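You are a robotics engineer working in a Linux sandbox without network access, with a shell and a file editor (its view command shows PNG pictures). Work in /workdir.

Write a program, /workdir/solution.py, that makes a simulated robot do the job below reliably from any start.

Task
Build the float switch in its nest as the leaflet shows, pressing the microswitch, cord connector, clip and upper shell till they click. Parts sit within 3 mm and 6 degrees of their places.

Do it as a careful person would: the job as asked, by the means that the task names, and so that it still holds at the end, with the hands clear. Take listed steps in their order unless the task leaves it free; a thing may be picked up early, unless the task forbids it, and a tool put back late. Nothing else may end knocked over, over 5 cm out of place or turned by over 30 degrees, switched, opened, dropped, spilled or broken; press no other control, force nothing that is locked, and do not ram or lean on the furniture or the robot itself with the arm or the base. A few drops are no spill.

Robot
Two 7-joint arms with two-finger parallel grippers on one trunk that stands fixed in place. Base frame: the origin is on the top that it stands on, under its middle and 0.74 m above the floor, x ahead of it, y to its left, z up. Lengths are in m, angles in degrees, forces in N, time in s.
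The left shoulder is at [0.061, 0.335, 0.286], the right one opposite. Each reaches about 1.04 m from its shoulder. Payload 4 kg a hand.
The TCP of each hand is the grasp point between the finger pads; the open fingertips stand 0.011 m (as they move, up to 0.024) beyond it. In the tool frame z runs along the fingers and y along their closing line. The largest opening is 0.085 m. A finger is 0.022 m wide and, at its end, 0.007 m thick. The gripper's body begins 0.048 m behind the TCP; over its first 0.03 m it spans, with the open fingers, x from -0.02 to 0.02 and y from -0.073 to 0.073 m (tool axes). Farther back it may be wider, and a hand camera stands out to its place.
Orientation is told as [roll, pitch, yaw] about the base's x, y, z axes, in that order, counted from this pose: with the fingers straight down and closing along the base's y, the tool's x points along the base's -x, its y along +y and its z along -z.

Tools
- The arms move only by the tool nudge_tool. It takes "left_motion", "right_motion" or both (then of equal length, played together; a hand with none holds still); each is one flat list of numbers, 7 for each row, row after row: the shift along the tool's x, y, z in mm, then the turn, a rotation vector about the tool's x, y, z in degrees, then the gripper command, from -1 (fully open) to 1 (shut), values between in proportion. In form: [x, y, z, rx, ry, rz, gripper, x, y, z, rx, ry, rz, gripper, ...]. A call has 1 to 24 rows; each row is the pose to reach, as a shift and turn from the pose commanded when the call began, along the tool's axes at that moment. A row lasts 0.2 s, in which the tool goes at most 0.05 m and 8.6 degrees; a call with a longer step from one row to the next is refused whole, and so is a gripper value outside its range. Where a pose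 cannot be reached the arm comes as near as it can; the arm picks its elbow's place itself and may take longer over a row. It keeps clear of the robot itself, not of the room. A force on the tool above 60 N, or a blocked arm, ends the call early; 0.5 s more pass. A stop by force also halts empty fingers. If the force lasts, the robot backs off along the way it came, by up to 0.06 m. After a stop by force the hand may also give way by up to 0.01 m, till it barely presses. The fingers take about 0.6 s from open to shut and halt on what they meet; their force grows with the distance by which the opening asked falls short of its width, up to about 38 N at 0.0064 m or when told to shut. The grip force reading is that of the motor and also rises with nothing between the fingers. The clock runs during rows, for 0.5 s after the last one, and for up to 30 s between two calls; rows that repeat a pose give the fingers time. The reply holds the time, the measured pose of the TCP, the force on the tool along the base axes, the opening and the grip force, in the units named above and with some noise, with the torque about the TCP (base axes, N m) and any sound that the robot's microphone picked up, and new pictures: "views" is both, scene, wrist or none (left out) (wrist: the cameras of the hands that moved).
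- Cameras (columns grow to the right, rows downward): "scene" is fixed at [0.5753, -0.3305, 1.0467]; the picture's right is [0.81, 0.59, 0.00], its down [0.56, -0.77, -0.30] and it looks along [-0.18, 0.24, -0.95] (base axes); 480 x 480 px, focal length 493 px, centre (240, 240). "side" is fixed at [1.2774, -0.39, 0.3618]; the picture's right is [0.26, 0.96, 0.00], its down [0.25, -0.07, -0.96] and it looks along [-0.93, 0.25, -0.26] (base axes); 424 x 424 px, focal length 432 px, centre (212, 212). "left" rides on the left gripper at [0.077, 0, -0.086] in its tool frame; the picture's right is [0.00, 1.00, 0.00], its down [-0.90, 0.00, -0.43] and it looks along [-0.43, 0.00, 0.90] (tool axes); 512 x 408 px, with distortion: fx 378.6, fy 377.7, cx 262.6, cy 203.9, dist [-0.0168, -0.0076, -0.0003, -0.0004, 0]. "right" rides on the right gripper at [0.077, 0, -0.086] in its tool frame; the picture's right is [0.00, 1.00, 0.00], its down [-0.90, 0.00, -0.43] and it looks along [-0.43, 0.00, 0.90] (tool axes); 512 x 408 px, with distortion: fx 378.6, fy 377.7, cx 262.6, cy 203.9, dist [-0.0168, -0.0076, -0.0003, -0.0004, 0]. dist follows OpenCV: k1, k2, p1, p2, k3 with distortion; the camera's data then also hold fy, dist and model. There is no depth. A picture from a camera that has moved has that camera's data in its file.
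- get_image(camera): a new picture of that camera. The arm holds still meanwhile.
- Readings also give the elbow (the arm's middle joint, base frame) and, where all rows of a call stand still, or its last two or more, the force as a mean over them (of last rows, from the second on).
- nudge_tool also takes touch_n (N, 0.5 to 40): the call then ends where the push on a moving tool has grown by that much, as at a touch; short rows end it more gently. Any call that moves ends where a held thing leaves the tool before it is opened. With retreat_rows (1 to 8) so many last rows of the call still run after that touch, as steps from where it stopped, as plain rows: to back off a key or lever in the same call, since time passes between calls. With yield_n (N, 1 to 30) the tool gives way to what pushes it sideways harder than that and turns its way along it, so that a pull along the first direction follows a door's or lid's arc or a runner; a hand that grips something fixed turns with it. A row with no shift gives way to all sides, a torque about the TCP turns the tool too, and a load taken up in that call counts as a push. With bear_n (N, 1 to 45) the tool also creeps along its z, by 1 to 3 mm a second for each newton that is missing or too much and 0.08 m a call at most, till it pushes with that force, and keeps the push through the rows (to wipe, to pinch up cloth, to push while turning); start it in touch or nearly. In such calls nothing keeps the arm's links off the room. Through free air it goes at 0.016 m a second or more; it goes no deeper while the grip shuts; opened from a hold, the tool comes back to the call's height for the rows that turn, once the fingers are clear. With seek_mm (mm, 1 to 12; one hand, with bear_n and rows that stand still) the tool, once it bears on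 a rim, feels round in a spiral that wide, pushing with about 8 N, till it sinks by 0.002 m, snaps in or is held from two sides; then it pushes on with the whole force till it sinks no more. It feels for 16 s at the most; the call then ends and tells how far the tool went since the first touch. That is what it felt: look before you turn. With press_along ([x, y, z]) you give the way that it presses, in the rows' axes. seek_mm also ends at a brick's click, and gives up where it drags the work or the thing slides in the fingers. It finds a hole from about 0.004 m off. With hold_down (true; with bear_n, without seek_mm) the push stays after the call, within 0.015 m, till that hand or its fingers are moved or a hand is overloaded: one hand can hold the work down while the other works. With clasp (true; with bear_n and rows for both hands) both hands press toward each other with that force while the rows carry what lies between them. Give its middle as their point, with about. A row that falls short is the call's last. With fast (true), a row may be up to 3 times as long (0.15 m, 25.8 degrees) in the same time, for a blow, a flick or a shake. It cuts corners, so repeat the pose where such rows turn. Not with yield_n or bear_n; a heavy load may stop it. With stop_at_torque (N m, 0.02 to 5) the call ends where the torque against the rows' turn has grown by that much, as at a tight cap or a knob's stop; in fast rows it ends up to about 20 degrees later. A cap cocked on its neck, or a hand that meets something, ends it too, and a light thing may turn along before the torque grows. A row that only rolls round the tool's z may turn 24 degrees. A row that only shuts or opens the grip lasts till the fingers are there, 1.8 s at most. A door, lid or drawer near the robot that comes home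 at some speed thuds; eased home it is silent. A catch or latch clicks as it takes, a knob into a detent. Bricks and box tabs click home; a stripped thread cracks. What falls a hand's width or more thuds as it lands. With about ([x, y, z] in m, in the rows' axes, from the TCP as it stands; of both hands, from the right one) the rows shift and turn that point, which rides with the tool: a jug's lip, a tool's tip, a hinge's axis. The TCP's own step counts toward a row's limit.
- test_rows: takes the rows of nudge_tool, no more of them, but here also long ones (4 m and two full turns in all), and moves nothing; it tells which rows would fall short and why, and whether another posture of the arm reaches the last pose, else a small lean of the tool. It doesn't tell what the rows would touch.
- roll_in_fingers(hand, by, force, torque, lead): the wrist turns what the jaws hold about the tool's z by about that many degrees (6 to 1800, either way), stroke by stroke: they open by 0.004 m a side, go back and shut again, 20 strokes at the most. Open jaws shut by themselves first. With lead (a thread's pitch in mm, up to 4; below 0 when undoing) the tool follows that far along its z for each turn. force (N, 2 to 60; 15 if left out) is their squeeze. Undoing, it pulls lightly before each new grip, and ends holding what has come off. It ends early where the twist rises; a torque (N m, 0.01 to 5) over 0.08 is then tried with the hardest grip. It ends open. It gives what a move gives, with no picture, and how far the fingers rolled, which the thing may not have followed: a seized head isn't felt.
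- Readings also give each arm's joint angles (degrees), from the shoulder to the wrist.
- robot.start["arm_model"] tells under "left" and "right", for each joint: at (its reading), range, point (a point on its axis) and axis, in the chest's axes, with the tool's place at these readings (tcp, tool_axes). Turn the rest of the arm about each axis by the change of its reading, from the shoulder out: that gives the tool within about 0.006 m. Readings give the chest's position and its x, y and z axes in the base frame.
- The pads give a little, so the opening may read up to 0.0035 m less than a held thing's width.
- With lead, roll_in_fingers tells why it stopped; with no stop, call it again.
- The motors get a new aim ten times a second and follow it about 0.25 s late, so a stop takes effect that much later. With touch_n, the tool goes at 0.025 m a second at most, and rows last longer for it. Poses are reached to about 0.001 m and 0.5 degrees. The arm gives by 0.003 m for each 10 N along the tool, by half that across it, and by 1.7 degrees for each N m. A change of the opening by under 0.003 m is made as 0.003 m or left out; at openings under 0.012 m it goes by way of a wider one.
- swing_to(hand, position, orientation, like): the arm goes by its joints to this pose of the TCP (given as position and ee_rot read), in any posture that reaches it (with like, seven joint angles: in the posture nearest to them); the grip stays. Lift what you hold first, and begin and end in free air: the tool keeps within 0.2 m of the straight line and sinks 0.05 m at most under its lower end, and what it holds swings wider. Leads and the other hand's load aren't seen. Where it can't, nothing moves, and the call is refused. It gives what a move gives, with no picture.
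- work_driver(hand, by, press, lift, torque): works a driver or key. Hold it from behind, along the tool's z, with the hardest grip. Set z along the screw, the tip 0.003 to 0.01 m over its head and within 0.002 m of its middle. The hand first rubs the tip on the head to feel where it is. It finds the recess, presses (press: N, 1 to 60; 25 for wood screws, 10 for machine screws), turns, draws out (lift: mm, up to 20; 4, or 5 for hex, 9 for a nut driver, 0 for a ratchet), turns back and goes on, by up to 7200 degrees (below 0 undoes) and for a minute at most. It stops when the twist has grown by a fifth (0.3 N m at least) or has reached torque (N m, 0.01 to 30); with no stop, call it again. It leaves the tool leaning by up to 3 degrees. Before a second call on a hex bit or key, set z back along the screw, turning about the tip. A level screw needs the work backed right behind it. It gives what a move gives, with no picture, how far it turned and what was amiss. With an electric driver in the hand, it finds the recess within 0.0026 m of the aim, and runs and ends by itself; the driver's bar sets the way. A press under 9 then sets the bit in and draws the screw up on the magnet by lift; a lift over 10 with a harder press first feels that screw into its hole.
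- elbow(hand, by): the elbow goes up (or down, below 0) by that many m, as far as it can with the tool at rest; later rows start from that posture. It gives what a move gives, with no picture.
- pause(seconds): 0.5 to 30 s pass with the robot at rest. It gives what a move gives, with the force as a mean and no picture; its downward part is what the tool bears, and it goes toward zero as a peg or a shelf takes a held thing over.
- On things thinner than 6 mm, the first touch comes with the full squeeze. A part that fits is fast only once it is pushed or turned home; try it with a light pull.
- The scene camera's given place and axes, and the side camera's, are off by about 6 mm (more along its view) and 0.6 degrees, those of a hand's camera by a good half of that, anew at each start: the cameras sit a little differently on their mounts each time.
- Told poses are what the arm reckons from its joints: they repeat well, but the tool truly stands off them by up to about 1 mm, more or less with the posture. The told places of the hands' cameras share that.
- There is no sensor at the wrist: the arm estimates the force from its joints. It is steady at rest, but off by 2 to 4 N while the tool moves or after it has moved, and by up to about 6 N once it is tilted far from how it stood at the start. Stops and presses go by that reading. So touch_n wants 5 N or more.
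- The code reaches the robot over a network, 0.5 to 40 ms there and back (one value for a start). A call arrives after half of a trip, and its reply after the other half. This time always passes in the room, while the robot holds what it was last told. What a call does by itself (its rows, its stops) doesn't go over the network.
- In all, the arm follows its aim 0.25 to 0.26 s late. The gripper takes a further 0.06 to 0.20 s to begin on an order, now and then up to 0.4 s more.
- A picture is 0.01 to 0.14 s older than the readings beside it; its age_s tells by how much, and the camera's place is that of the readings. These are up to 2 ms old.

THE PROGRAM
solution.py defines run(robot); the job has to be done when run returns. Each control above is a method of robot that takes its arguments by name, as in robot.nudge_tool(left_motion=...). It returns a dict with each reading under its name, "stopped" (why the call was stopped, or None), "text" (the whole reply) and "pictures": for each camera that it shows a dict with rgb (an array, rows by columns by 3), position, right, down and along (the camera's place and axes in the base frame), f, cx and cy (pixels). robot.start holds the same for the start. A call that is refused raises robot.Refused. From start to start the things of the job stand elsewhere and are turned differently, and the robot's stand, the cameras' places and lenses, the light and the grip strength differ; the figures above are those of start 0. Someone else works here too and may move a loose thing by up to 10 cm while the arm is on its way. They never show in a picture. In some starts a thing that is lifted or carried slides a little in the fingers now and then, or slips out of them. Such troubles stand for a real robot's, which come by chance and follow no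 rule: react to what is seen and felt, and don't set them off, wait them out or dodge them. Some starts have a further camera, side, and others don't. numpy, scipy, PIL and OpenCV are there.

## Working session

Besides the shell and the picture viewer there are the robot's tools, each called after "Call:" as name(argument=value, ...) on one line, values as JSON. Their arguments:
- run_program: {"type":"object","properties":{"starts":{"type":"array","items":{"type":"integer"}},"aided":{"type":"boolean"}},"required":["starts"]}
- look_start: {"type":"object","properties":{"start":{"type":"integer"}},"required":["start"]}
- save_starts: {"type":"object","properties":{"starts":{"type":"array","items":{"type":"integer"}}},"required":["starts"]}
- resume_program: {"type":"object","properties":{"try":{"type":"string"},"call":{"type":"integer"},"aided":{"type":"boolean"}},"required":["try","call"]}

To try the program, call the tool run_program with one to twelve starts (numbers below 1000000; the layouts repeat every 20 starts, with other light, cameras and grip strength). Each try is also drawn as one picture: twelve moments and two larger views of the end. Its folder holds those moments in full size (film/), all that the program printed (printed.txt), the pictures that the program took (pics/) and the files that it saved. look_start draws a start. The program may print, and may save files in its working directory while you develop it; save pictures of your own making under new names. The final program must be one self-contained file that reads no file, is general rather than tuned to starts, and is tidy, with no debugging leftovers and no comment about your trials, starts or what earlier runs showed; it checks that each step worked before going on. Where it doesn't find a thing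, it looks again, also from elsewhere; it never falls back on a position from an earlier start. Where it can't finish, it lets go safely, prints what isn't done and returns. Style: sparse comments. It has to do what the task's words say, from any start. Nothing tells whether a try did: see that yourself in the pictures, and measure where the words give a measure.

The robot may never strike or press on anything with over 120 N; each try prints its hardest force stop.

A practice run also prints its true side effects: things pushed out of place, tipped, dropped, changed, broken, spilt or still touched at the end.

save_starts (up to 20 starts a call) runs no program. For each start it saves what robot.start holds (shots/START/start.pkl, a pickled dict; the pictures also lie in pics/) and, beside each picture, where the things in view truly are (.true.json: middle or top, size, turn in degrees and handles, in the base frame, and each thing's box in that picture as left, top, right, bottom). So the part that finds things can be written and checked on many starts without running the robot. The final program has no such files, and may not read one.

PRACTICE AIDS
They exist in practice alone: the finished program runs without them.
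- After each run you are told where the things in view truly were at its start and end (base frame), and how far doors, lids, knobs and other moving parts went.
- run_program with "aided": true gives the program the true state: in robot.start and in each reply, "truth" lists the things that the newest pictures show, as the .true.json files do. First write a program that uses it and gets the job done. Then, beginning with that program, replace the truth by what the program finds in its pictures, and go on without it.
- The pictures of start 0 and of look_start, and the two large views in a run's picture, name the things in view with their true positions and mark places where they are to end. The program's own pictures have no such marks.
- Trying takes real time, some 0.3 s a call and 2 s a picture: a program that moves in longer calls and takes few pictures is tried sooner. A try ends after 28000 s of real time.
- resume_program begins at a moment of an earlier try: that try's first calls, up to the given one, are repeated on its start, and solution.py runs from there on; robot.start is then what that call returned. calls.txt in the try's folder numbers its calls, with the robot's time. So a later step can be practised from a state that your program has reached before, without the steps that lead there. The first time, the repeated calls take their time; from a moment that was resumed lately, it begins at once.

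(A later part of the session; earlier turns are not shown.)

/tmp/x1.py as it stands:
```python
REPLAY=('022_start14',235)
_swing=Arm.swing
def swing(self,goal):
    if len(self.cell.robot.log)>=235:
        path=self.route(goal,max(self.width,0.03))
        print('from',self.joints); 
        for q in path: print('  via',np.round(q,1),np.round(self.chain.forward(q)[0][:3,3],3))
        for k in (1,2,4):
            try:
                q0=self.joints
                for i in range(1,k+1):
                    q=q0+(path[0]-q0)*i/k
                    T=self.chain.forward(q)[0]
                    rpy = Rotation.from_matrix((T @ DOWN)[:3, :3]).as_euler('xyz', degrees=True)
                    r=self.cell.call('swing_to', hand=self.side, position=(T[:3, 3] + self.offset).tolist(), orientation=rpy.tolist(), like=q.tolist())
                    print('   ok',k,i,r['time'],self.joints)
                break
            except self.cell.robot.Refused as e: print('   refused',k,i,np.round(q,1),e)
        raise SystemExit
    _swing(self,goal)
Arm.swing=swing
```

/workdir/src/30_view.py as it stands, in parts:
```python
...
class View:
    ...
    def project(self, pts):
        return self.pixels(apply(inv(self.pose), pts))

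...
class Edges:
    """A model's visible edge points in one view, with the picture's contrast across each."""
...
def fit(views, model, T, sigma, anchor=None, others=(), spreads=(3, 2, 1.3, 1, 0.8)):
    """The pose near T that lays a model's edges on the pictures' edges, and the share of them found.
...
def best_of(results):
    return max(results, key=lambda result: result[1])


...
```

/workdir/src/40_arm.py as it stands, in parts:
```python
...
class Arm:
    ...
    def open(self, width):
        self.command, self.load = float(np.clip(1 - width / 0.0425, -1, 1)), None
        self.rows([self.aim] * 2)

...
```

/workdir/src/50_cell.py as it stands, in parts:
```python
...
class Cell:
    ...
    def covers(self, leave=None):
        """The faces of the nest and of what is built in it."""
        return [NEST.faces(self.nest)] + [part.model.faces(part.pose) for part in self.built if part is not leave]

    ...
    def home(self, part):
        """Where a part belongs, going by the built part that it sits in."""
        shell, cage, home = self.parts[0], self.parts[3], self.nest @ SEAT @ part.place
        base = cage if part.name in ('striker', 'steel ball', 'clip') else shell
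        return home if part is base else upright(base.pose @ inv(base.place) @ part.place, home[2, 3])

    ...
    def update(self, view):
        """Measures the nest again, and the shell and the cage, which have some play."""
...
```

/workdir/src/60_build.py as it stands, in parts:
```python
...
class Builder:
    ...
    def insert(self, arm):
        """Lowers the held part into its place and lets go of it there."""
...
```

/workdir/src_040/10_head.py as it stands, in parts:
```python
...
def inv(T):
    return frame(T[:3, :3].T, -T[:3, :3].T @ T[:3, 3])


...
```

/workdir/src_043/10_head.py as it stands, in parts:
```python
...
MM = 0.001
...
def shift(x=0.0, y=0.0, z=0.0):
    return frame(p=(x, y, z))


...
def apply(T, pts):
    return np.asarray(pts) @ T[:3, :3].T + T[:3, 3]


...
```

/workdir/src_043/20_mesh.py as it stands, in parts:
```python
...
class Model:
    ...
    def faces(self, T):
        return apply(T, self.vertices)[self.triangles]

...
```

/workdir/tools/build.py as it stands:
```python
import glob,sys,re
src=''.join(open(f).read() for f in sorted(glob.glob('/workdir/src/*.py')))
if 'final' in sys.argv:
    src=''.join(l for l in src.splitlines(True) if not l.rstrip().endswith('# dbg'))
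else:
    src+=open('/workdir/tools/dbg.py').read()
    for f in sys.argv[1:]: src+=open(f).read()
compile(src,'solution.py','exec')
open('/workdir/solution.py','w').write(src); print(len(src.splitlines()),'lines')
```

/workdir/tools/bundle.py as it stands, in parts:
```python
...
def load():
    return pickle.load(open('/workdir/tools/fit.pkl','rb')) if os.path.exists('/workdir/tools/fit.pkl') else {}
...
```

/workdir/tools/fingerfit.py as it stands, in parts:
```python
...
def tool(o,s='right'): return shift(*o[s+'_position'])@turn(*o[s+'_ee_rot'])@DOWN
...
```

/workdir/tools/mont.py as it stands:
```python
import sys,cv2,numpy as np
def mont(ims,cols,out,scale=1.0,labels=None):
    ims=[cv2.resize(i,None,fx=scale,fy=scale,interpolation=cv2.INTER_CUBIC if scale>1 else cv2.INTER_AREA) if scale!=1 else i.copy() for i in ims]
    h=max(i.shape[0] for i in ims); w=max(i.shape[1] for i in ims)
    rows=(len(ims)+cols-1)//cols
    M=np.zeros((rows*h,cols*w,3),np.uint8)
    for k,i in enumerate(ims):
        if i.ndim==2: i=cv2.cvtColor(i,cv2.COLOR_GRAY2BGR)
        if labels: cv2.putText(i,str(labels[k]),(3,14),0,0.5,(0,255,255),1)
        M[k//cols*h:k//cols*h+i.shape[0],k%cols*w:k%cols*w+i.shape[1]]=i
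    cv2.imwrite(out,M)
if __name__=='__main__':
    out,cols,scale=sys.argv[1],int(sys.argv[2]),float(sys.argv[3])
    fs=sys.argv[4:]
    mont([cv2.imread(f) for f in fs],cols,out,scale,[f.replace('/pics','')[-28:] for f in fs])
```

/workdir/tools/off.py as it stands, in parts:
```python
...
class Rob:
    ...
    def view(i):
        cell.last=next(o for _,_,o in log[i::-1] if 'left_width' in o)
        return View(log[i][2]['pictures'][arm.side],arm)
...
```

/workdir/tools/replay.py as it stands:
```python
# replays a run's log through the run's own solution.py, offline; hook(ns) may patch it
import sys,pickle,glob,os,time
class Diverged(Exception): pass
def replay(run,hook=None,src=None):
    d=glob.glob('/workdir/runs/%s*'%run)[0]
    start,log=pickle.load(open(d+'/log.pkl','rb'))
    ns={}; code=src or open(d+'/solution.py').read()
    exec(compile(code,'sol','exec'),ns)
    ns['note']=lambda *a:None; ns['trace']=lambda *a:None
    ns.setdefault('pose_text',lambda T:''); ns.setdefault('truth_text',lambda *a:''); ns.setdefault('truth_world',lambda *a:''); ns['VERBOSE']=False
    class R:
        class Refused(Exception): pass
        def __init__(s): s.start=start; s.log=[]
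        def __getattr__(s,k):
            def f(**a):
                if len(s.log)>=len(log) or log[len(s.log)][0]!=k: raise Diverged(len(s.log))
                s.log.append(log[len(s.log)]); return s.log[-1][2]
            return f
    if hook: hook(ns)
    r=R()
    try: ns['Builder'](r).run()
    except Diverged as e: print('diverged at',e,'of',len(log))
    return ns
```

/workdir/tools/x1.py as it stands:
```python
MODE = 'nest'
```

```bash
cd /workdir && grep -n -B3 -A14 "slipped" runs/044_start117/notes.txt | cut -c1-200 | head -60; sed -n 66,84p runs/043_start117/calls.txt | cut -c1-150; python3 - <<'E'
import pickle
s,log=pickle.load(open('/workdir/runs/043_start117/log.pkl','rb'))
for i in range(50,60): print(i+1,log[i][0],log[i][2].get('time'))
E
```

```text
129-nest moved (-0.2 -0.3 -0.7 | 0.0 -0.0 -0.0) 0.90 / lower shell (-0.3 0.3 0.0 | -0.0 0.0 0.1) 0.73 / ball cage (0.0 -0.4 0.0 | 0.0 -0.0 -0.1) 0.76
130-hover error (0.1 0.2 23.6 | 0.1 -0.2 -0.0)
131-   [nudge_tool t=262.9] stopped in row 13 (right hand): the held thing left the tool; the commanded pose is now the measured one
132:TROUBLE Trouble('the steel ball slipped out of the fingers') 262.9 172
133-===== steel ball 262.9 172
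134-   [nudge_tool t=263.8] stopped in row 2 (right hand): the held thing left the tool; the commanded pose is now the measured one
135-TROUBLE Trouble('stopped in row 2 (right hand): the held thing left the tool; the commanded pose is now the measured one') 263.8 173
136-===== steel ball 263.8 173
137-nest moved (0.2 -0.1 -0.0 | 0.0 -0.0 0.0) 0.90 / lower shell (-0.4 0.3 0.0 | -0.0 0.0 0.2) 0.68 / ball cage (-0.0 -0.3 0.0 | 0.0 0.0 -0.3) 0.74
138-built steel ball (-0.3 0.2 0.3 | -0.9 -0.0 0.2) 0.664 
139-nest moved (-0.0 -0.0 0.4 | 0.0 -0.0 -0.0) 0.80 / lower shell (-0.5 0.4 -0.0 | 0.0 -0.0 0.2) 0.79 / ball cage (0.0 -0.2 0.0 | -0.0 -0.0 -0.0) 0.73
140-built steel ball (-0.2 -0.0 0.3 | -1.3 0.1 -0.1) 0.59 
141-astray took 0.531 views 176 178
142-===== clip 272.6 179
143-recognise clip 0.694 (463.4 -173.3 -1.0 | 0.0 0.0 -142.7) colour 6.539
144-grasp (0, 0) True left width 0.033 lie None
145-track (465.2 -175.6 -0.5 | 0.0 0.0 -142.8) 0.813
146-track (465.0 -175.6 -0.0 | 0.0 0.0 -142.8) 0.832
66 144.4 s swing_to
67 145.7 s swing_to
68 145.8 s get_image
69 147.6 s swing_to
70 154.8 s swing_to
71 156.2 s swing_to
72 156.2 s get_image
73 176.1 s swing_to
74 183.2 s swing_to
75 184.6 s swing_to
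76 184.6 s get_image
77 186.6 s swing_to
78 193.9 s swing_to
79 195.3 s swing_to
80 195.3 s get_image
81 218.1 s swing_to
82 225.4 s swing_to
83 226.7 s swing_to
84 226.8 s get_image
51 nudge_tool 87.3
52 get_image None
53 nudge_tool 90.3
54 get_image None
55 nudge_tool 91.5
56 swing_to 92.3
57 get_image None
58 nudge_tool 104.7
59 swing_to 108.2
60 get_image None
```

```bash
cd /workdir && echo "REPLAY=('043_start117',54)" > tools/x1.py && python3 tools/build.py tools/x1.py && sed -n 52,58p runs/043_start117/calls.txt
```

```text
1979 lines
52 87.3 s get_image
53 90.3 s nudge_tool
54 90.3 s get_image
55 91.5 s nudge_tool
56 92.3 s swing_to
57 92.3 s get_image
58 104.7 s nudge_tool
```

Call:
resume_program(try="043_start117", call=54)

```text
start 117: the program ran to its end; ended at 603 s after 277 calls; force stops 0; side effects: none; picture: runs/045_start117/film.png
truly, at the start (base frame, m): lower shell middle [0.237, -0.215, 0.009], turned -153.0 degrees; ball cage middle [0.228, -0.037, 0.008], turned 174.0 degrees; striker middle [0.246, 0.037, 0.01], turned 39.0 degrees; steel ball middle [0.603, -0.134, 0.01], turned -58.0 degrees; microswitch middle [0.188, 0.02, 0.005], turned 32.0 degrees; cord connector middle [0.335, -0.267, 0.008], turned -166.0 degrees; cage clip middle [0.464, -0.175, 0.008], turned -143.0 degrees; upper shell middle [0.488, 0.031, 0.014], turned -61.0 degrees; leaflet middle [0.425, 0.257, 0.133], turned -8.0 degrees
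truly, at the end (base frame, m): lower shell middle [0.402, -0.1, 0.017], turned 0.0 degrees; ball cage middle [0.385, -0.1, 0.02], turned 0.0 degrees; striker middle [0.404, -0.1, 0.025], turned 1.0 degrees; steel ball middle [0.38, -0.099, 0.024], turned -75.0 degrees; microswitch middle [0.425, -0.1, 0.023], turned 0.0 degrees; cord connector middle [0.46, -0.1, 0.022], turned 0.0 degrees; cage clip middle [0.385, -0.1, 0.032], turned 180.0 degrees; upper shell middle [0.402, -0.1, 0.032], turned 0.0 degrees
Trouble: the microswitch is not as it was seen
Trouble: the ball cage slipped out of the fingers
The float switch is built.
END sim time 603.4 calls 331 real 441
```

```bash
cd /workdir && python3 tools/rep.py 45 45; grep -n -A16 "LIVE" runs/045_start117/notes.txt | cut -c1-180; grep -n -A14 "===== striker" runs/045_start117/notes.txt | cut -c1-200;  grep "built striker" runs/045_start117/notes.txt
```

```text
## 045_start117 DONE snaps 4 ['END sim time 603.4 calls 331 real 441']
     : TROUBLE Trouble('the microswitch is not as it was seen') 90.3 54
    microswitch : grasp (56, -6) False right width 0.022 lie 0.0
    microswitch : set down at (175.5 -77.5 0.0 | 0.0 0.0 89.9)
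    microswitch : astray microswitch score 13.132 share 0.719 [175.1 -75.8   4.4] yaw 92.902 lean 179.87
    microswitch : SLID (-0.1 0.0 -2.9 | 0.0 -0.9 -0.0) kept 0.171 free 0.811 px 5.215
    cord connector : SLID (0.2 -0.0 -1.3 | 0.0 -1.0 0.0) kept 0.354 free 0.76 px 2.982
    ball cage : [swing_to t=280.1] stopped (left hand): the held thing left the tool; the commanded pose is now the measured one
    ball cage : NOTE resync (87.0 24.2 -0.0 | 0.0 0.0 -92.5)
    ball cage : TROUBLE Trouble('the ball cage slipped out of the fingers') 280.1 153
    ball cage : astray ball cage score 13.595 share 0.598 [329.3 -89.   15.9] yaw 102.804 lean 178.245
    ball cage : grasp (30, 0) False right width 0.046 lie 92.885
    ball cage : set down at (303.5 -4.9 14.3 | 92.9 0.1 -91.4)
    ball cage : astray ball cage score 8.428 share 0.404 [296.6  -3.8  13.2] yaw -89.365 lean 90.006
    ball cage : grasp (36, 0) False right width 0.046 lie 0.0
    ball cage : set down at (247.5 -100.7 0.0 | 0.0 0.0 -90.0)
    ball cage : astray ball cage score 19.436 share 0.681 [ 243.1 -100.5    6.9] yaw -89.744 lean 0.033
41:>>>>> LIVE
42-track (188.0 18.4 -0.0 | 0.0 0.0 31.8) 0.029
43-TROUBLE Trouble('the microswitch is not as it was seen') 90.3 54
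44-===== microswitch 90.3 54
45-recognise microswitch 0.724 (96.5 -6.6 -0.1 | 0.0 -0.0 51.6) colour 0.99
46-grasp (56, -6) False right width 0.022 lie 0.0
47-track (95.1 -8.0 -0.2 | -0.0 -0.0 52.2) 0.697
48-track (95.4 -7.9 -0.4 | -0.0 -0.0 52.4) 0.685
49-gripped (95.1 -7.4 -0.4 | -0.0 0.2 53.9) 0.403 width 0.016 in hand (0.2 0.4 -0.4 | -0.0 0.3 1.4)
50-set down at (175.5 -77.5 0.0 | 0.0 0.0 89.9)
51-===== microswitch 156.0 74
52-guesses microswitch [5.69, 5.21, 5.12, 4.4, 4.39, 4.31, 4.31, 4.2]
53-astray microswitch score 13.132 share 0.719 [175.1 -75.8   4.4] yaw 92.902 lean 179.87 
54-print [0, 0, 0.39327157027555903, 0.17015579189006425]
55-astray took 3.807 views 77 79
56-recognise ball cage 0.626 (227.4 -36.5 -0.1 | -0.0 0.0 173.8) colour 0.399
57-grasp (0, 0) True right width 0.028 lie None
152:===== striker 444.3 222
153-recognise striker 0.76 (246.7 36.9 -0.1 | 0.0 0.0 39.2) colour 1.495
154-grasp (0, 0) True left width 0.018 lie None
155-track (246.9 36.6 -0.1 | 0.0 0.0 39.3) 0.809
156-track (246.6 36.5 -0.2 | 0.0 0.0 39.0) 0.769
157-gripped (246.5 36.6 -0.2 | -0.0 0.3 38.3) 0.703 width 0.018 in hand (-0.2 0.1 0.3 | -0.1 0.4 -0.8)
158-in hand (-0.3 0.0 -0.6 | -0.0 -0.1 0.2) kept 0.695 free 0.701 px 0.193 0.018
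159-in hand (-0.1 -0.1 -0.1 | 0.0 0.4 0.1) kept 0.671 free 0.694 px 0.334 0.018
160-nest moved (0.2 -0.3 0.0 | 0.0 -0.0 0.0) 0.88 / lower shell (-0.1 -0.2 0.0 | -0.0 -0.0 0.4) 0.71 / ball cage (0.3 -0.3 0.0 | -0.0 0.0 -0.1) 0.72
161-hover error (0.4 0.1 36.4 | -0.2 0.0 0.2)
162-in hand (-0.0 -0.1 0.0 | 0.1 0.3 0.2) kept 0.672 free 0.729 px 0.383 0.018
163-nest moved (-0.3 0.1 0.0 | 0.0 -0.0 -0.1) 0.89 / lower shell (-0.1 -0.2 0.0 | 0.0 -0.0 0.4) 0.68 / ball cage (0.3 -0.3 0.0 | -0.0 0.0 -0.2) 0.66
164-hover error (-1.0 0.2 18.4 | -0.2 0.0 0.3)
165-in hand (0.9 -0.1 1.0 | 0.0 -0.8 0.1) kept 0.599 free 0.636 px 0.956 0.018
166-down (0.4 -0.2 0.1 | -0.3 0.0 0.3) [-2.9 -1.3  4. ] proud 0.157
built striker (0.1 -0.4 0.2 | 0.6 0.1 -0.5) 0.735 
```

View /workdir/runs/045_start117/film.png

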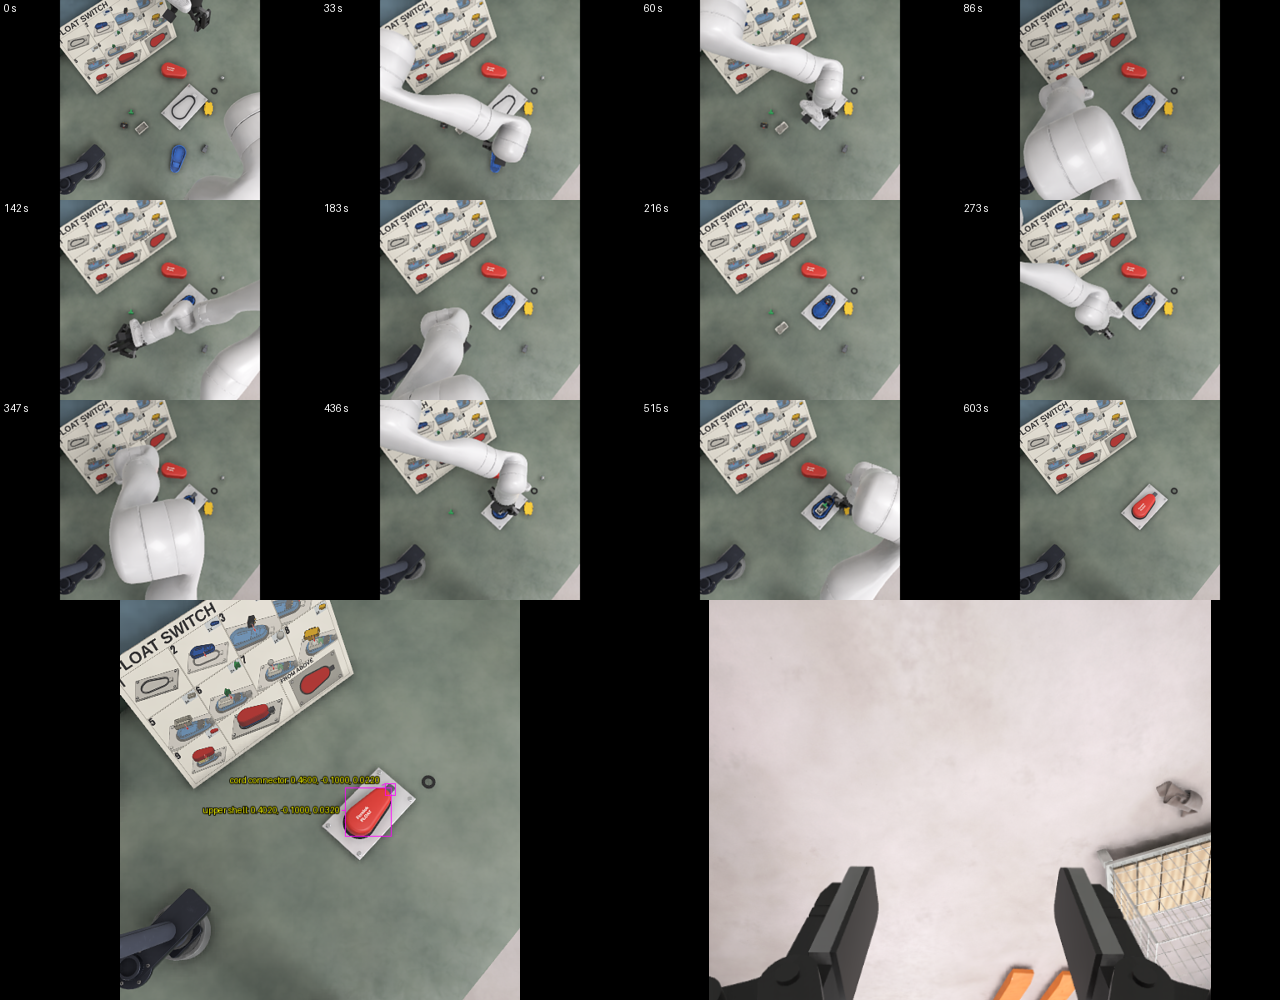

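```bash
cd /workdir && ls runs/045_start117 runs/045_start117/film; sed -n 166,260p runs/045_start117/notes.txt | cut -c1-190
```

```text
runs/045_start117:
calls.txt
cases.pkl
film
film.png
log.pkl
notes.txt
pics
printed.txt
solution.py

runs/045_start117/film:
00_0s.png
01_33s.png
02_60s.png
03_86s.png
04_142s.png
05_183s.png
06_216s.png
07_273s.png
08_347s.png
09_436s.png
10_515s.png
11_603s.png
down (0.4 -0.2 0.1 | -0.3 0.0 0.3) [-2.9 -1.3  4. ] proud 0.157
nest moved (0.3 -0.2 0.1 | 0.0 -0.0 0.0) 0.90 / lower shell (0.6 -0.3 0.0 | -0.0 -0.0 0.3) 0.66 / ball cage (0.4 -0.1 0.0 | -0.0 0.0 -0.3) 0.78
built striker (0.1 -0.4 0.2 | 0.6 0.1 -0.5) 0.735 
===== steel ball 472.4 244
recognise steel ball 0.499 (602.9 -132.2 -0.1 | -0.0 0.0 0.7) colour 1.457
grasp (0, 0) True right width 0.019 lie None
track (603.0 -132.3 -0.2 | -0.0 0.0 20.1) 0.466
track (602.7 -132.3 -0.3 | -0.0 0.0 22.1) 0.499
gripped (603.0 -132.4 -0.4 | -0.0 0.0 20.0) 0.363 width 0.019 in hand (0.5 -0.0 0.1 | 0.0 0.1 0.0)
in hand (-1.0 -0.0 -0.9 | 0.0 -0.0 0.0) kept 0.361 free 0.474 px 0.726 0.019
in hand (-1.3 0.0 -1.4 | -0.0 0.0 0.0) kept 0.351 free 0.436 px 0.864 0.019
nest moved (-0.7 1.8 -1.5 | 0.0 -0.1 0.2) 0.78 / lower shell (0.5 -0.3 0.0 | -0.0 -0.0 0.3) 0.75 / ball cage (0.4 -0.2 0.0 | 0.0 0.0 -0.3) 0.75
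hover error (1.0 -1.9 49.8 | -0.0 0.1 -0.0)
in hand (-0.2 0.0 -0.2 | 0.0 -0.0 0.0) kept 0.465 free 0.469 px 0.108 0.019
nest moved (-0.9 0.4 -0.2 | 0.0 -0.0 -0.1) 0.86 / lower shell (0.5 -0.3 0.0 | -0.0 0.0 0.3) 0.75 / ball cage (0.4 -0.2 0.0 | 0.0 -0.0 -0.2) 0.76
hover error (1.0 -1.0 22.6 | -0.0 0.0 0.1)
in hand (0.0 0.0 0.0 | -0.0 -0.0 0.0) kept 0.455 free 0.452 px 0.079 0.019
down (0.3 -0.2 7.8 | 0.0 0.0 0.1) [0.4 0.9 0.4] proud 7.795
nest moved (0.1 -0.1 -0.3 | 0.0 -0.0 0.0) 0.86 / lower shell (0.5 -0.3 0.0 | -0.0 0.0 0.3) 0.74 / ball cage (0.4 -0.2 0.0 | 0.0 -0.0 -0.2) 0.77
built steel ball (-0.3 0.2 0.6 | -0.4 0.5 0.1) 0.653 
===== clip 503.4 267
recognise clip 0.714 (464.0 -174.1 -1.0 | -0.0 0.0 -142.7) colour 0.133
grasp (0, 0) True right width 0.033 lie None
track (463.8 -173.5 -1.1 | -0.0 0.0 -142.6) 0.754
track (463.6 -174.0 -1.5 | -0.0 0.0 -142.8) 0.797
gripped (464.0 -174.5 -1.6 | -0.1 0.1 -142.3) 0.732 width 0.033 in hand (-0.1 -0.0 -0.2 | -0.1 -0.0 0.2)
in hand (0.2 0.0 -0.1 | 0.0 0.6 -0.1) kept 0.667 free 0.699 px 1.27 0.033
in hand (0.0 -0.0 -0.0 | -0.0 0.0 -0.2) kept 0.665 free 0.669 px 0.227 0.033
nest moved (0.0 0.1 0.5 | 0.0 -0.0 -0.0) 0.86 / lower shell (0.6 -0.3 0.0 | -0.0 0.0 0.2) 0.69 / ball cage (0.4 -0.2 0.0 | 0.0 -0.0 -0.3) 0.69
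hover error (-0.0 -0.1 38.6 | 0.0 -0.2 0.3)
in hand (0.0 0.0 -0.0 | -0.0 0.0 -0.2) kept 0.695 free 0.7 px 0.256 0.033
nest moved (0.1 -0.1 0.2 | 0.0 -0.0 0.0) 0.86 / lower shell (0.6 -0.3 0.0 | 0.0 -0.0 0.2) 0.71 / ball cage (0.4 -0.2 0.0 | 0.0 -0.0 -0.2) 0.54
hover error (-0.1 -0.8 12.8 | 0.0 -0.1 -0.2)
in hand (0.1 0.0 0.1 | -0.0 -0.1 -0.3) kept 0.666 free 0.672 px 0.3 0.033
down (-0.0 -0.4 0.4 | 0.0 -0.1 -0.3) [-2.3  0.9  4.3] proud 0.447
nest moved (0.1 0.0 -0.5 | 0.0 -0.0 -0.0) 0.87 / lower shell (0.5 -0.2 0.0 | -0.0 0.0 0.1) 0.62 / ball cage (0.6 -0.4 0.0 | 0.0 0.0 -0.2) 0.30
built clip (0.8 -0.3 1.4 | 0.2 -0.7 -0.1) 0.738 
   [nudge_tool t=537.1] stopped in row 10 (right hand): the force on the tool changed by as much as was asked; the commanded pose now lies on the row's line, as far along as the tool got
press touch (0.3 0.3 -0.7 | -0.1 0.1 -0.0) [-0.1 -0.7  0.9]
push 0.01 [ 0.9 -0.9 20.1] (-0.2 0.4 0.1 | 0.4 0.8 -0.0)
   [nudge_tool t=539.7] heard: snap
push 0.013 [ 0.9 -0.9 25.1] (-0.6 0.5 1.3 | 0.4 0.7 0.0)
===== upper shell 543.6 297
recognise upper shell 0.869 (488.1 30.9 -0.8 | 0.0 -0.0 -61.5) colour 0.472
grasp (0, 0) True right width 0.057 lie None
track (487.9 31.3 -0.6 | 0.0 -0.0 -61.6) 0.89
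track (487.5 31.4 -0.5 | 0.0 -0.1 -61.5) 0.844
gripped (487.3 31.0 -0.4 | -0.1 -0.1 -61.5) 0.893 width 0.057 in hand (0.3 -0.0 -0.2 | -0.3 0.0 0.2)
in hand (0.5 0.1 -0.0 | -0.0 -0.8 0.0) kept 0.821 free 0.89 px 0.575 0.057
in hand (0.6 -0.1 -0.0 | -0.0 -1.3 -0.3) kept 0.746 free 0.831 px 0.665 0.057
nest moved (-0.0 -0.2 0.4 | 0.0 -0.0 0.0) 0.73 / lower shell (0.2 -0.3 0.0 | 0.0 -0.0 0.1) 0.63 / ball cage (0.1 -0.3 -0.0 | -0.0 -0.0 -0.1) 0.54
hover error (0.5 0.3 56.7 | 0.1 -0.1 0.0)
in hand (0.1 0.1 -0.1 | 0.0 -0.8 0.1) kept 0.723 free 0.844 px 0.781 0.057
nest moved (0.1 0.1 0.2 | -0.0 -0.0 -0.0) 0.76 / lower shell (0.1 -0.5 0.0 | -0.0 0.0 0.1) 0.57 / ball cage (0.0 -0.4 0.0 | 0.0 -0.0 -0.1) 0.18
hover error (0.4 0.3 25.5 | 0.1 -0.1 0.1)
in hand (-0.1 0.1 -0.1 | 0.0 -0.3 0.2) kept 0.854 free 0.894 px 0.632 0.057
down (0.4 0.6 1.9 | 0.1 -0.2 0.0) [0.  1.1 4.3] proud 2.077
nest moved (-0.0 -0.0 -0.1 | 0.0 0.0 -0.0) 0.76 / lower shell (0.1 -0.5 0.0 | 0.0 0.0 0.1) 0.00 / ball cage (0.1 -0.3 -0.0 | 0.0 0.0 -0.1) 0.00
built upper shell (0.2 0.6 1.9 | 0.1 -0.5 0.3) 0.854 
   [nudge_tool t=589.7] stopped in row 12 (right hand): the force on the tool changed by as much as was asked; the commanded pose now lies on the row's line, as far along as the tool got
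press touch (-0.0 -0.1 -1.1 | -0.2 0.0 -0.0) [-0.3  1.5  1.8]
push 0.01 [-1.1  0.7 23.4] (0.2 0.1 -0.6 | -0.5 -0.4 0.0)
push 0.013 [-0.7  1.4 29.2] (0.3 0.2 -0.4 | -0.7 -0.6 0.0)
push 0.016 [ 1.1  0.6 31.2] (0.8 0.1 -0.2 | -0.6 -0.8 0.1)
   [nudge_tool t=594.5] heard: snap
push 0.019 [ 2.2 -0.1 35.6] (1.0 0.3 0.8 | -0.7 -0.8 0.2)
ALL DONE
END sim time 603.4 calls 331 real 441
```

```bash
cd /workdir && cat > tools/t_strk.py <<'E'
import sys,time
sys.path.insert(0,'tools')
from replay import *
from mont import mont
import numpy as np, cv2
ims=[]
def hook(ns):
    C=ns['Cell']; orig=C.update
    def up(self,view):
        globals().update({k:v for k,v in ns.items() if not k.startswith('__')})
        orig(self,view); s=self.parts[4]
        if s in self.built and len(self.built)<8:
            load=view.arm.load; hand=[load.part.model.faces(view.tool@load.pose)] if load else []
            T,share=best_of(fit([view],s.model,self.home(s)@shift(dx*MM),(1,0.7,0.2,0.1,0.1,1),others=self.covers(s)+hand) for dx in (0,-1.5,-3,1))
            print(len(self.built),'load' if load else 'free',(apply(inv(self.home(s)),T[:3,3])/MM).round(1),round(share,2),len(Edges(view,s.model,T,0,self.covers(s)+hand).uv))
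            u,v=view.project([apply(self.home(s),(0,0,0.015))])[0].astype(int)
            im=cv2.copyMakeBorder(view.rgb[...,::-1].astype(np.uint8),60,60,60,60,0)[v:v+120,u:u+120]
            ims.append(im)
    C.update=up
replay(sys.argv[1],hook)
mont(ims,4,'/workdir/view/strk.png',2.5)
E
python3 tools/t_strk.py 045_start117
```

```text
Trouble: the microswitch is not as it was seen
Trouble: the ball cage slipped out of the fingers
5 free [-0.  -0.5  0. ] 0.75 61
5 load [-0.2 -0.6  0. ] 0.71 61
5 load [-0.1 -0.6  0. ] 0.76 72
6 free [-0.2 -0.6  0. ] 0.71 62
6 load [-0.2 -0.6  0. ] 0.66 60
6 load [ 0.1 -0.5 -0. ] 0.54 38
7 free [ 0.1  0.  -0. ] 0.42 18
7 load [0. 0. 0.] 0.0 0
7 load [-0.  0.  0.] 0.0 0
The float switch is built.
```

View /workdir/view/strk.png

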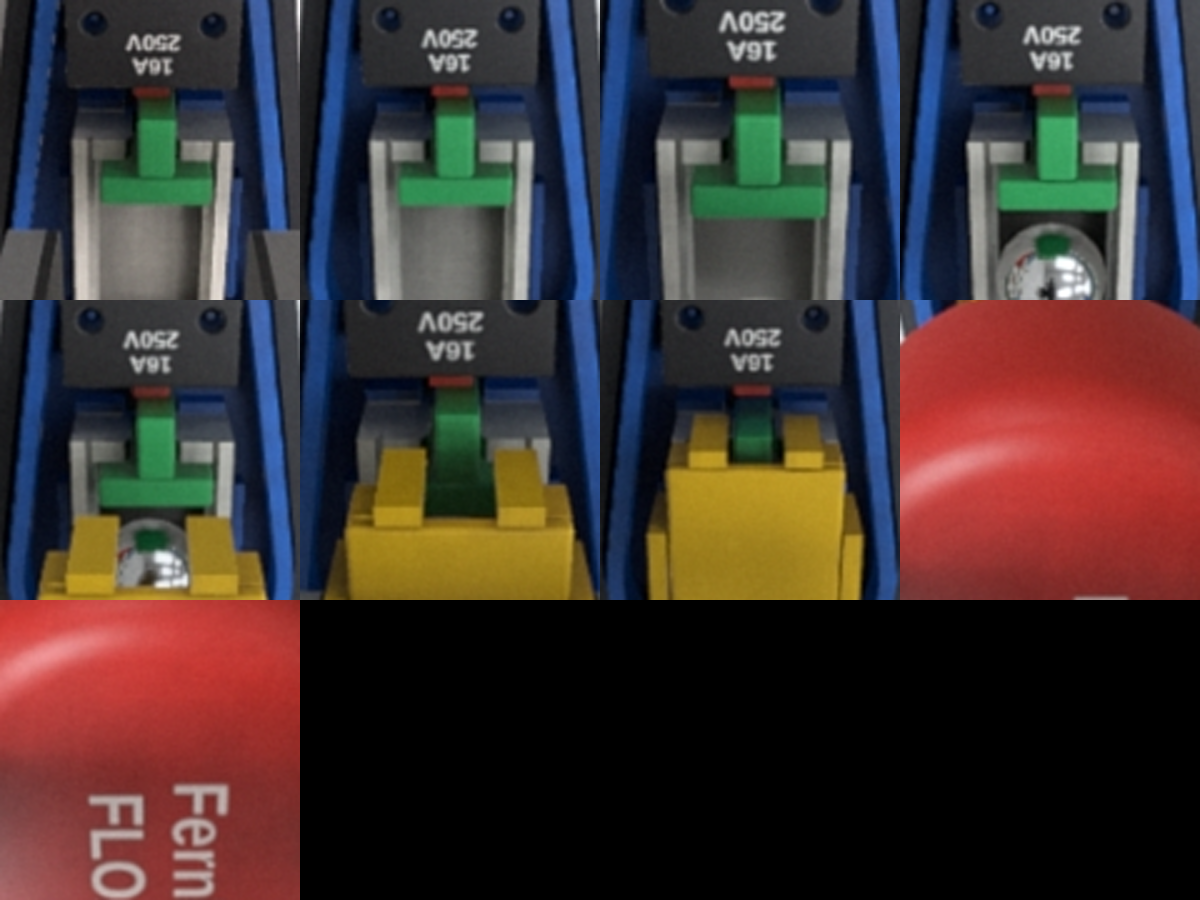

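```bash
cd /workdir && cp -r src src_046 && python3 tools/build.py
```

```text
1978 lines
```

Call:
run_program(starts=[126,127,128,129,130,131,132,133,134,135,137,138])

```text
start 126: the program ran to its end; ended at 514 s after 303 calls; force stops 0; side effects: none; picture: runs/046_start126/film.png
truly, at the start (base frame, m): lower shell middle [0.236, 0.009, 0.009], turned -178.0 degrees; ball cage middle [0.338, -0.026, 0.008], turned -172.0 degrees; striker middle [0.258, -0.158, 0.01], turned -166.0 degrees; steel ball middle [0.606, 0.062, 0.01], turned -115.0 degrees; microswitch middle [0.328, 0.138, 0.005], turned 106.0 degrees; cord connector middle [0.605, -0.143, 0.008], turned -152.0 degrees; cage clip middle [0.399, -0.219, 0.008], turned 163.0 degrees; upper shell middle [0.809, -0.122, 0.014], turned -49.0 degrees; leaflet middle [0.594, 0.275, 0.133], turned 19.0 degrees
truly, at the end (base frame, m): lower shell middle [0.502, -0.05, 0.017], turned 0.0 degrees; ball cage middle [0.485, -0.05, 0.02], turned 0.0 degrees; striker middle [0.507, -0.051, 0.025], turned -1.0 degrees; steel ball middle [0.482, -0.05, 0.024], turned -115.0 degrees; microswitch middle [0.524, -0.05, 0.023], turned 0.0 degrees; cord connector middle [0.56, -0.05, 0.022], turned 0.0 degrees; cage clip middle [0.485, -0.05, 0.032], turned 180.0 degrees; upper shell middle [0.502, -0.05, 0.032], turned 0.0 degrees
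Trouble: the lower shell is not as it was seen
The float switch is built.
END sim time 514.1 calls 303 real 519

start 127: the program ran to its end; ended at 390 s after 255 calls; force stops 0; side effects: none; picture: runs/046_start127/film.png
truly, at the start (base frame, m): lower shell middle [0.163, 0.049, 0.009], turned 22.0 degrees; ball cage middle [0.17, -0.044, 0.008], turned 35.0 degrees; striker middle [0.189, -0.11, 0.01], turned 60.0 degrees; steel ball middle [0.422, 0.036, 0.01], turned 54.0 degrees; microswitch middle [0.099, 0.134, 0.005], turned -166.0 degrees; cord connector middle [0.385, -0.237, 0.008], turned -70.0 degrees; cage clip middle [0.121, -0.172, 0.008], turned 24.0 degrees; upper shell middle [0.435, -0.084, 0.014], turned -114.0 degrees; leaflet middle [0.639, -0.073, 0.133], turned -87.0 degrees
truly, at the end (base frame, m): lower shell middle [0.3, -0.052, 0.017], turned -90.0 degrees; ball cage middle [0.3, -0.034, 0.02], turned -89.0 degrees; striker middle [0.301, -0.056, 0.025], turned -89.0 degrees; steel ball middle [0.3, -0.031, 0.024], turned 45.0 degrees; microswitch middle [0.3, -0.074, 0.023], turned -90.0 degrees; cord connector middle [0.301, -0.11, 0.022], turned -90.0 degrees; cage clip middle [0.3, -0.034, 0.032], turned 91.0 degrees; upper shell middle [0.3, -0.052, 0.032], turned -90.0 degrees
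The float switch is built.
END sim time 389.6 calls 255 real 424

start 128: the program ran to its end; ended at 376 s after 237 calls; force stops 0; side effects: none; picture: runs/046_start128/film.png
truly, at the start (base frame, m): lower shell middle [0.147, -0.121, 0.009], turned -99.0 degrees; ball cage middle [0.419, 0.028, 0.008], turned 77.0 degrees; striker middle [0.272, -0.134, 0.01], turned 108.0 degrees; steel ball middle [0.472, -0.055, 0.01], turned -112.0 degrees; microswitch middle [0.081, -0.164, 0.005], turned -112.0 degrees; cord connector middle [0.31, 0.033, 0.008], turned 69.0 degrees; cage clip middle [0.508, 0.067, 0.008], turned 62.0 degrees; upper shell middle [0.406, -0.206, 0.014], turned -16.0 degrees; leaflet middle [0.42, 0.278, 0.133], turned 11.0 degrees
truly, at the end (base frame, m): lower shell middle [0.302, -0.05, 0.017], turned 0.0 degrees; ball cage middle [0.285, -0.05, 0.02], turned 0.0 degrees; striker middle [0.307, -0.05, 0.025], turned 0.0 degrees; steel ball middle [0.281, -0.05, 0.024], turned -112.0 degrees; microswitch middle [0.324, -0.05, 0.023], turned 0.0 degrees; cord connector middle [0.36, -0.05, 0.022], turned 0.0 degrees; cage clip middle [0.285, -0.05, 0.032], turned 0.0 degrees; upper shell middle [0.302, -0.05, 0.032], turned 0.0 degrees
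The float switch is built.
END sim time 375.8 calls 237 real 386

start 129: the program ran to its end; ended at 429 s after 264 calls; force stops 0; side effects: none; picture: runs/046_start129/film.png
truly, at the start (base frame, m): lower shell middle [0.504, -0.241, 0.009], turned 126.0 degrees; ball cage middle [0.555, 0.078, 0.008], turned -6.0 degrees; striker middle [0.375, -0.085, 0.01], turned -69.0 degrees; steel ball middle [0.677, 0.06, 0.01], turned 129.0 degrees; microswitch middle [0.31, -0.132, 0.005], turned 109.0 degrees; cord connector middle [0.44, 0.091, 0.008], turned -137.0 degrees; cage clip middle [0.348, 0.07, 0.008], turned -179.0 degrees; upper shell middle [0.745, -0.131, 0.014], turned -144.0 degrees; leaflet middle [0.419, 0.281, 0.133], turned -3.0 degrees
truly, at the end (base frame, m): lower shell middle [0.502, -0.05, 0.017], turned 0.0 degrees; ball cage middle [0.484, -0.05, 0.02], turned 0.0 degrees; striker middle [0.504, -0.05, 0.025], turned -1.0 degrees; steel ball middle [0.482, -0.049, 0.024], turned 109.0 degrees; microswitch middle [0.524, -0.05, 0.023], turned 0.0 degrees; cord connector middle [0.56, -0.05, 0.022], turned -1.0 degrees; cage clip middle [0.484, -0.05, 0.032], turned -180.0 degrees; upper shell middle [0.502, -0.05, 0.032], turned 0.0 degrees
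The float switch is built.
END sim time 429.1 calls 264 real 445

start 130: the program ran to its end; ended at 1197 s after 674 calls; force stops 0; side effects: fs ball on the floor; picture: runs/046_start130/film.png
truly, at the start (base frame, m): lower shell middle [0.419, -0.272, 0.009], turned 52.0 degrees; ball cage middle [0.341, -0.119, 0.008], turned -131.0 degrees; striker middle [0.573, -0.243, 0.01], turned -49.0 degrees; steel ball middle [0.362, -0.034, 0.01], turned 143.0 degrees; microswitch middle [0.347, 0.017, 0.005], turned -108.0 degrees; cord connector middle [0.508, 0.103, 0.008], turned -127.0 degrees; cage clip middle [0.571, 0.132, 0.008], turned -149.0 degrees; upper shell middle [0.646, 0.026, 0.014], turned -164.0 degrees; leaflet middle [0.495, 0.281, 0.133], turned 2.0 degrees
truly, at the end (base frame, m): lower shell middle [0.453, -0.05, 0.017], turned 0.0 degrees; ball cage middle [0.436, -0.05, 0.02], turned 0.0 degrees; striker middle [0.454, -0.051, 0.025], turned 1.0 degrees; steel ball middle [-0.385, -0.078, -0.73], turned 100.0 degrees; microswitch middle [0.475, -0.05, 0.023], turned 0.0 degrees; cord connector middle [0.511, -0.05, 0.022], turned -1.0 degrees; cage clip middle [0.571, 0.132, 0.008], turned -149.0 degrees; upper shell middle [0.646, 0.026, 0.014], turned -164.0 degrees
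Trouble: the lower shell is not as it was seen
Trouble: the steel ball slipped out of the fingers
Trouble: the fingers did not close on the steel ball
Trouble: the steel ball is nowhere to be seen
Trouble: the steel ball is not as it was seen
Trouble: the steel ball is nowhere to be seen
Trouble: the steel ball is nowhere to be seen
Trouble: the steel ball is nowhere to be seen
Not done: steel ball, clip, upper shell
END sim time 1196.5 calls 673 real 893

start 131: the program ran to its end; ended at 391 s after 260 calls; force stops 0; side effects: none; picture: runs/046_start131/film.png
truly, at the start (base frame, m): lower shell middle [0.148, -0.037, 0.009], turned 17.0 degrees; ball cage middle [0.41, -0.188, 0.008], turned -98.0 degrees; striker middle [0.365, 0.165, 0.01], turned -84.0 degrees; steel ball middle [0.426, 0.037, 0.01], turned -87.0 degrees; microswitch middle [0.488, 0.064, 0.005], turned -58.0 degrees; cord connector middle [0.64, -0.213, 0.008], turned 23.0 degrees; cage clip middle [0.298, -0.176, 0.008], turned 52.0 degrees; upper shell middle [0.638, -0.002, 0.014], turned 47.0 degrees; leaflet middle [0.393, 0.312, 0.133], turned -6.0 degrees
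truly, at the end (base frame, m): lower shell middle [0.402, -0.05, 0.017], turned 0.0 degrees; ball cage middle [0.384, -0.05, 0.02], turned 0.0 degrees; striker middle [0.406, -0.05, 0.025], turned 1.0 degrees; steel ball middle [0.381, -0.05, 0.024], turned -87.0 degrees; microswitch middle [0.424, -0.05, 0.023], turned 0.0 degrees; cord connector middle [0.46, -0.05, 0.022], turned 0.0 degrees; cage clip middle [0.384, -0.05, 0.032], turned 0.0 degrees; upper shell middle [0.402, -0.05, 0.032], turned 0.0 degrees
The float switch is built.
END sim time 391.3 calls 260 real 416

start 132: the program ran to its end; ended at 401 s after 244 calls; force stops 0; side effects: none; picture: runs/046_start132/film.png
truly, at the start (base frame, m): lower shell middle [0.138, -0.203, 0.009], turned -117.0 degrees; ball cage middle [0.45, -0.228, 0.008], turned -19.0 degrees; striker middle [0.379, 0.117, 0.01], turned -3.0 degrees; steel ball middle [0.262, -0.474, 0.01], turned 11.0 degrees; microswitch middle [0.317, 0.034, 0.005], turned 127.0 degrees; cord connector middle [0.345, -0.281, 0.008], turned 117.0 degrees; cage clip middle [0.213, 0.026, 0.008], turned 60.0 degrees; upper shell middle [0.416, -0.097, 0.014], turned 70.0 degrees; leaflet middle [0.653, -0.168, 0.133], turned -72.0 degrees
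truly, at the end (base frame, m): lower shell middle [0.3, -0.152, 0.017], turned -90.0 degrees; ball cage middle [0.3, -0.135, 0.02], turned -90.0 degrees; striker middle [0.3, -0.156, 0.025], turned -90.0 degrees; steel ball middle [0.3, -0.131, 0.024], turned 141.0 degrees; microswitch middle [0.3, -0.175, 0.023], turned -90.0 degrees; cord connector middle [0.3, -0.21, 0.022], turned -91.0 degrees; cage clip middle [0.3, -0.135, 0.032], turned 90.0 degrees; upper shell middle [0.3, -0.152, 0.032], turned -90.0 degrees
The float switch is built.
END sim time 400.9 calls 244 real 431

start 133: the program ran to its end; ended at 376 s after 247 calls; force stops 0; side effects: none; picture: runs/046_start133/film.png
truly, at the start (base frame, m): lower shell middle [0.205, -0.054, 0.009], turned 39.0 degrees; ball cage middle [0.423, -0.169, 0.008], turned 173.0 degrees; striker middle [0.498, 0.039, 0.01], turned 77.0 degrees; steel ball middle [0.535, -0.177, 0.01], turned 5.0 degrees; microswitch middle [0.43, 0.088, 0.005], turned 129.0 degrees; cord connector middle [0.308, -0.059, 0.008], turned 164.0 degrees; cage clip middle [0.623, 0.032, 0.008], turned -50.0 degrees; upper shell middle [0.322, -0.212, 0.014], turned 157.0 degrees; leaflet middle [0.468, 0.313, 0.133], turned 8.0 degrees
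truly, at the end (base frame, m): lower shell middle [0.452, -0.05, 0.017], turned 0.0 degrees; ball cage middle [0.435, -0.05, 0.02], turned 0.0 degrees; striker middle [0.456, -0.05, 0.025], turned 0.0 degrees; steel ball middle [0.431, -0.05, 0.024], turned 4.0 degrees; microswitch middle [0.474, -0.05, 0.023], turned 0.0 degrees; cord connector middle [0.51, -0.051, 0.022], turned 0.0 degrees; cage clip middle [0.435, -0.05, 0.032], turned 0.0 degrees; upper shell middle [0.452, -0.05, 0.032], turned 0.0 degrees
Trouble: the lower shell is not as it was seen
The float switch is built.
END sim time 376.3 calls 247 real 403

start 134: the program ran to its end; ended at 522 s after 318 calls; force stops 0; side effects: none; picture: runs/046_start134/film.png
truly, at the start (base frame, m): lower shell middle [0.333, -0.12, 0.009], turned 136.0 degrees; ball cage middle [0.175, -0.073, 0.008], turned -61.0 degrees; striker middle [0.651, 0.001, 0.01], turned 92.0 degrees; steel ball middle [0.726, -0.235, 0.01], turned -139.0 degrees; microswitch middle [0.539, -0.152, 0.005], turned -144.0 degrees; cord connector middle [0.526, -0.218, 0.008], turned 38.0 degrees; cage clip middle [0.375, 0.062, 0.008], turned 57.0 degrees; upper shell middle [0.754, -0.021, 0.014], turned 97.0 degrees; leaflet middle [0.472, 0.294, 0.133], turned -6.0 degrees
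truly, at the end (base frame, m): lower shell middle [0.502, -0.05, 0.017], turned 0.0 degrees; ball cage middle [0.485, -0.05, 0.02], turned 0.0 degrees; striker middle [0.504, -0.051, 0.025], turned 0.0 degrees; steel ball middle [0.48, -0.05, 0.024], turned -99.0 degrees; microswitch middle [0.524, -0.05, 0.023], turned -1.0 degrees; cord connector middle [0.56, -0.05, 0.022], turned 0.0 degrees; cage clip middle [0.485, -0.05, 0.032], turned 0.0 degrees; upper shell middle [0.502, -0.05, 0.032], turned -1.0 degrees
Trouble: the lower shell slipped out of the fingers
The float switch is built.
END sim time 521.9 calls 316 real 555

start 135: the program ran to its end; ended at 583 s after 330 calls; force stops 0; side effects: none; picture: runs/046_start135/film.png
truly, at the start (base frame, m): lower shell middle [0.294, -0.111, 0.009], turned 132.0 degrees; ball cage middle [0.295, -0.382, 0.008], turned -80.0 degrees; striker middle [0.412, -0.199, 0.01], turned 49.0 degrees; steel ball middle [0.392, -0.329, 0.01], turned 20.0 degrees; microswitch middle [0.125, -0.1, 0.005], turned -22.0 degrees; cord connector middle [0.424, -0.392, 0.008], turned -27.0 degrees; cage clip middle [0.18, -0.315, 0.008], turned 138.0 degrees; upper shell middle [0.512, -0.293, 0.014], turned 62.0 degrees; leaflet middle [0.497, 0.011, 0.133], turned -39.0 degrees
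truly, at the end (base frame, m): lower shell middle [0.213, -0.213, 0.017], turned -45.0 degrees; ball cage middle [0.201, -0.201, 0.02], turned -45.0 degrees; striker middle [0.216, -0.217, 0.025], turned -44.0 degrees; steel ball middle [0.198, -0.199, 0.024], turned -90.0 degrees; microswitch middle [0.229, -0.229, 0.023], turned -44.0 degrees; cord connector middle [0.255, -0.254, 0.022], turned -45.0 degrees; cage clip middle [0.201, -0.201, 0.032], turned 135.0 degrees; upper shell middle [0.213, -0.213, 0.032], turned -45.0 degrees
Trouble: the cord connector is not as it was seen
The float switch is built.
END sim time 583.2 calls 330 real 549

start 137: the program ran to its end; ended at 396 s after 255 calls; force stops 0; side effects: none; picture: runs/046_start137/film.png
truly, at the start (base frame, m): lower shell middle [0.237, -0.215, 0.009], turned -153.0 degrees; ball cage middle [0.228, -0.037, 0.008], turned 174.0 degrees; striker middle [0.246, 0.037, 0.01], turned 39.0 degrees; steel ball middle [0.603, -0.134, 0.01], turned -58.0 degrees; microswitch middle [0.188, 0.02, 0.005], turned 32.0 degrees; cord connector middle [0.335, -0.267, 0.008], turned -166.0 degrees; cage clip middle [0.464, -0.175, 0.008], turned -143.0 degrees; upper shell middle [0.488, 0.031, 0.014], turned -61.0 degrees; leaflet middle [0.425, 0.257, 0.133], turned -8.0 degrees
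truly, at the end (base frame, m): lower shell middle [0.402, -0.1, 0.017], turned 0.0 degrees; ball cage middle [0.385, -0.101, 0.02], turned 0.0 degrees; striker middle [0.407, -0.101, 0.025], turned -1.0 degrees; steel ball middle [0.382, -0.101, 0.024], turned -39.0 degrees; microswitch middle [0.425, -0.1, 0.023], turned 0.0 degrees; cord connector middle [0.46, -0.1, 0.022], turned 1.0 degrees; cage clip middle [0.385, -0.101, 0.032], turned 179.0 degrees; upper shell middle [0.402, -0.1, 0.032], turned 0.0 degrees
The float switch is built.
END sim time 396.1 calls 254 real 423

start 138: the program ran to its end; ended at 360 s after 235 calls; force stops 0; side effects: none; picture: runs/046_start138/film.png
truly, at the start (base frame, m): lower shell middle [0.419, 0.093, 0.009], turned -31.0 degrees; ball cage middle [0.41, -0.292, 0.008], turned 68.0 degrees; striker middle [0.361, 0.008, 0.01], turned -75.0 degrees; steel ball middle [0.172, -0.244, 0.01], turned 32.0 degrees; microswitch middle [0.243, 0.118, 0.005], turned -42.0 degrees; cord connector middle [0.301, 0.018, 0.008], turned 66.0 degrees; cage clip middle [0.201, 0.056, 0.008], turned 124.0 degrees; upper shell middle [0.314, -0.427, 0.014], turned 11.0 degrees; leaflet middle [0.652, -0.093, 0.133], turned -84.0 degrees
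truly, at the end (base frame, m): lower shell middle [0.3, -0.152, 0.017], turned -90.0 degrees; ball cage middle [0.3, -0.135, 0.02], turned -89.0 degrees; striker middle [0.301, -0.156, 0.025], turned -90.0 degrees; steel ball middle [0.3, -0.131, 0.024], turned 163.0 degrees; microswitch middle [0.3, -0.174, 0.023], turned -90.0 degrees; cord connector middle [0.3, -0.21, 0.022], turned -90.0 degrees; cage clip middle [0.3, -0.135, 0.032], turned 91.0 degrees; upper shell middle [0.3, -0.152, 0.032], turned -90.0 degrees
The float switch is built.
END sim time 359.8 calls 235 real 392
```

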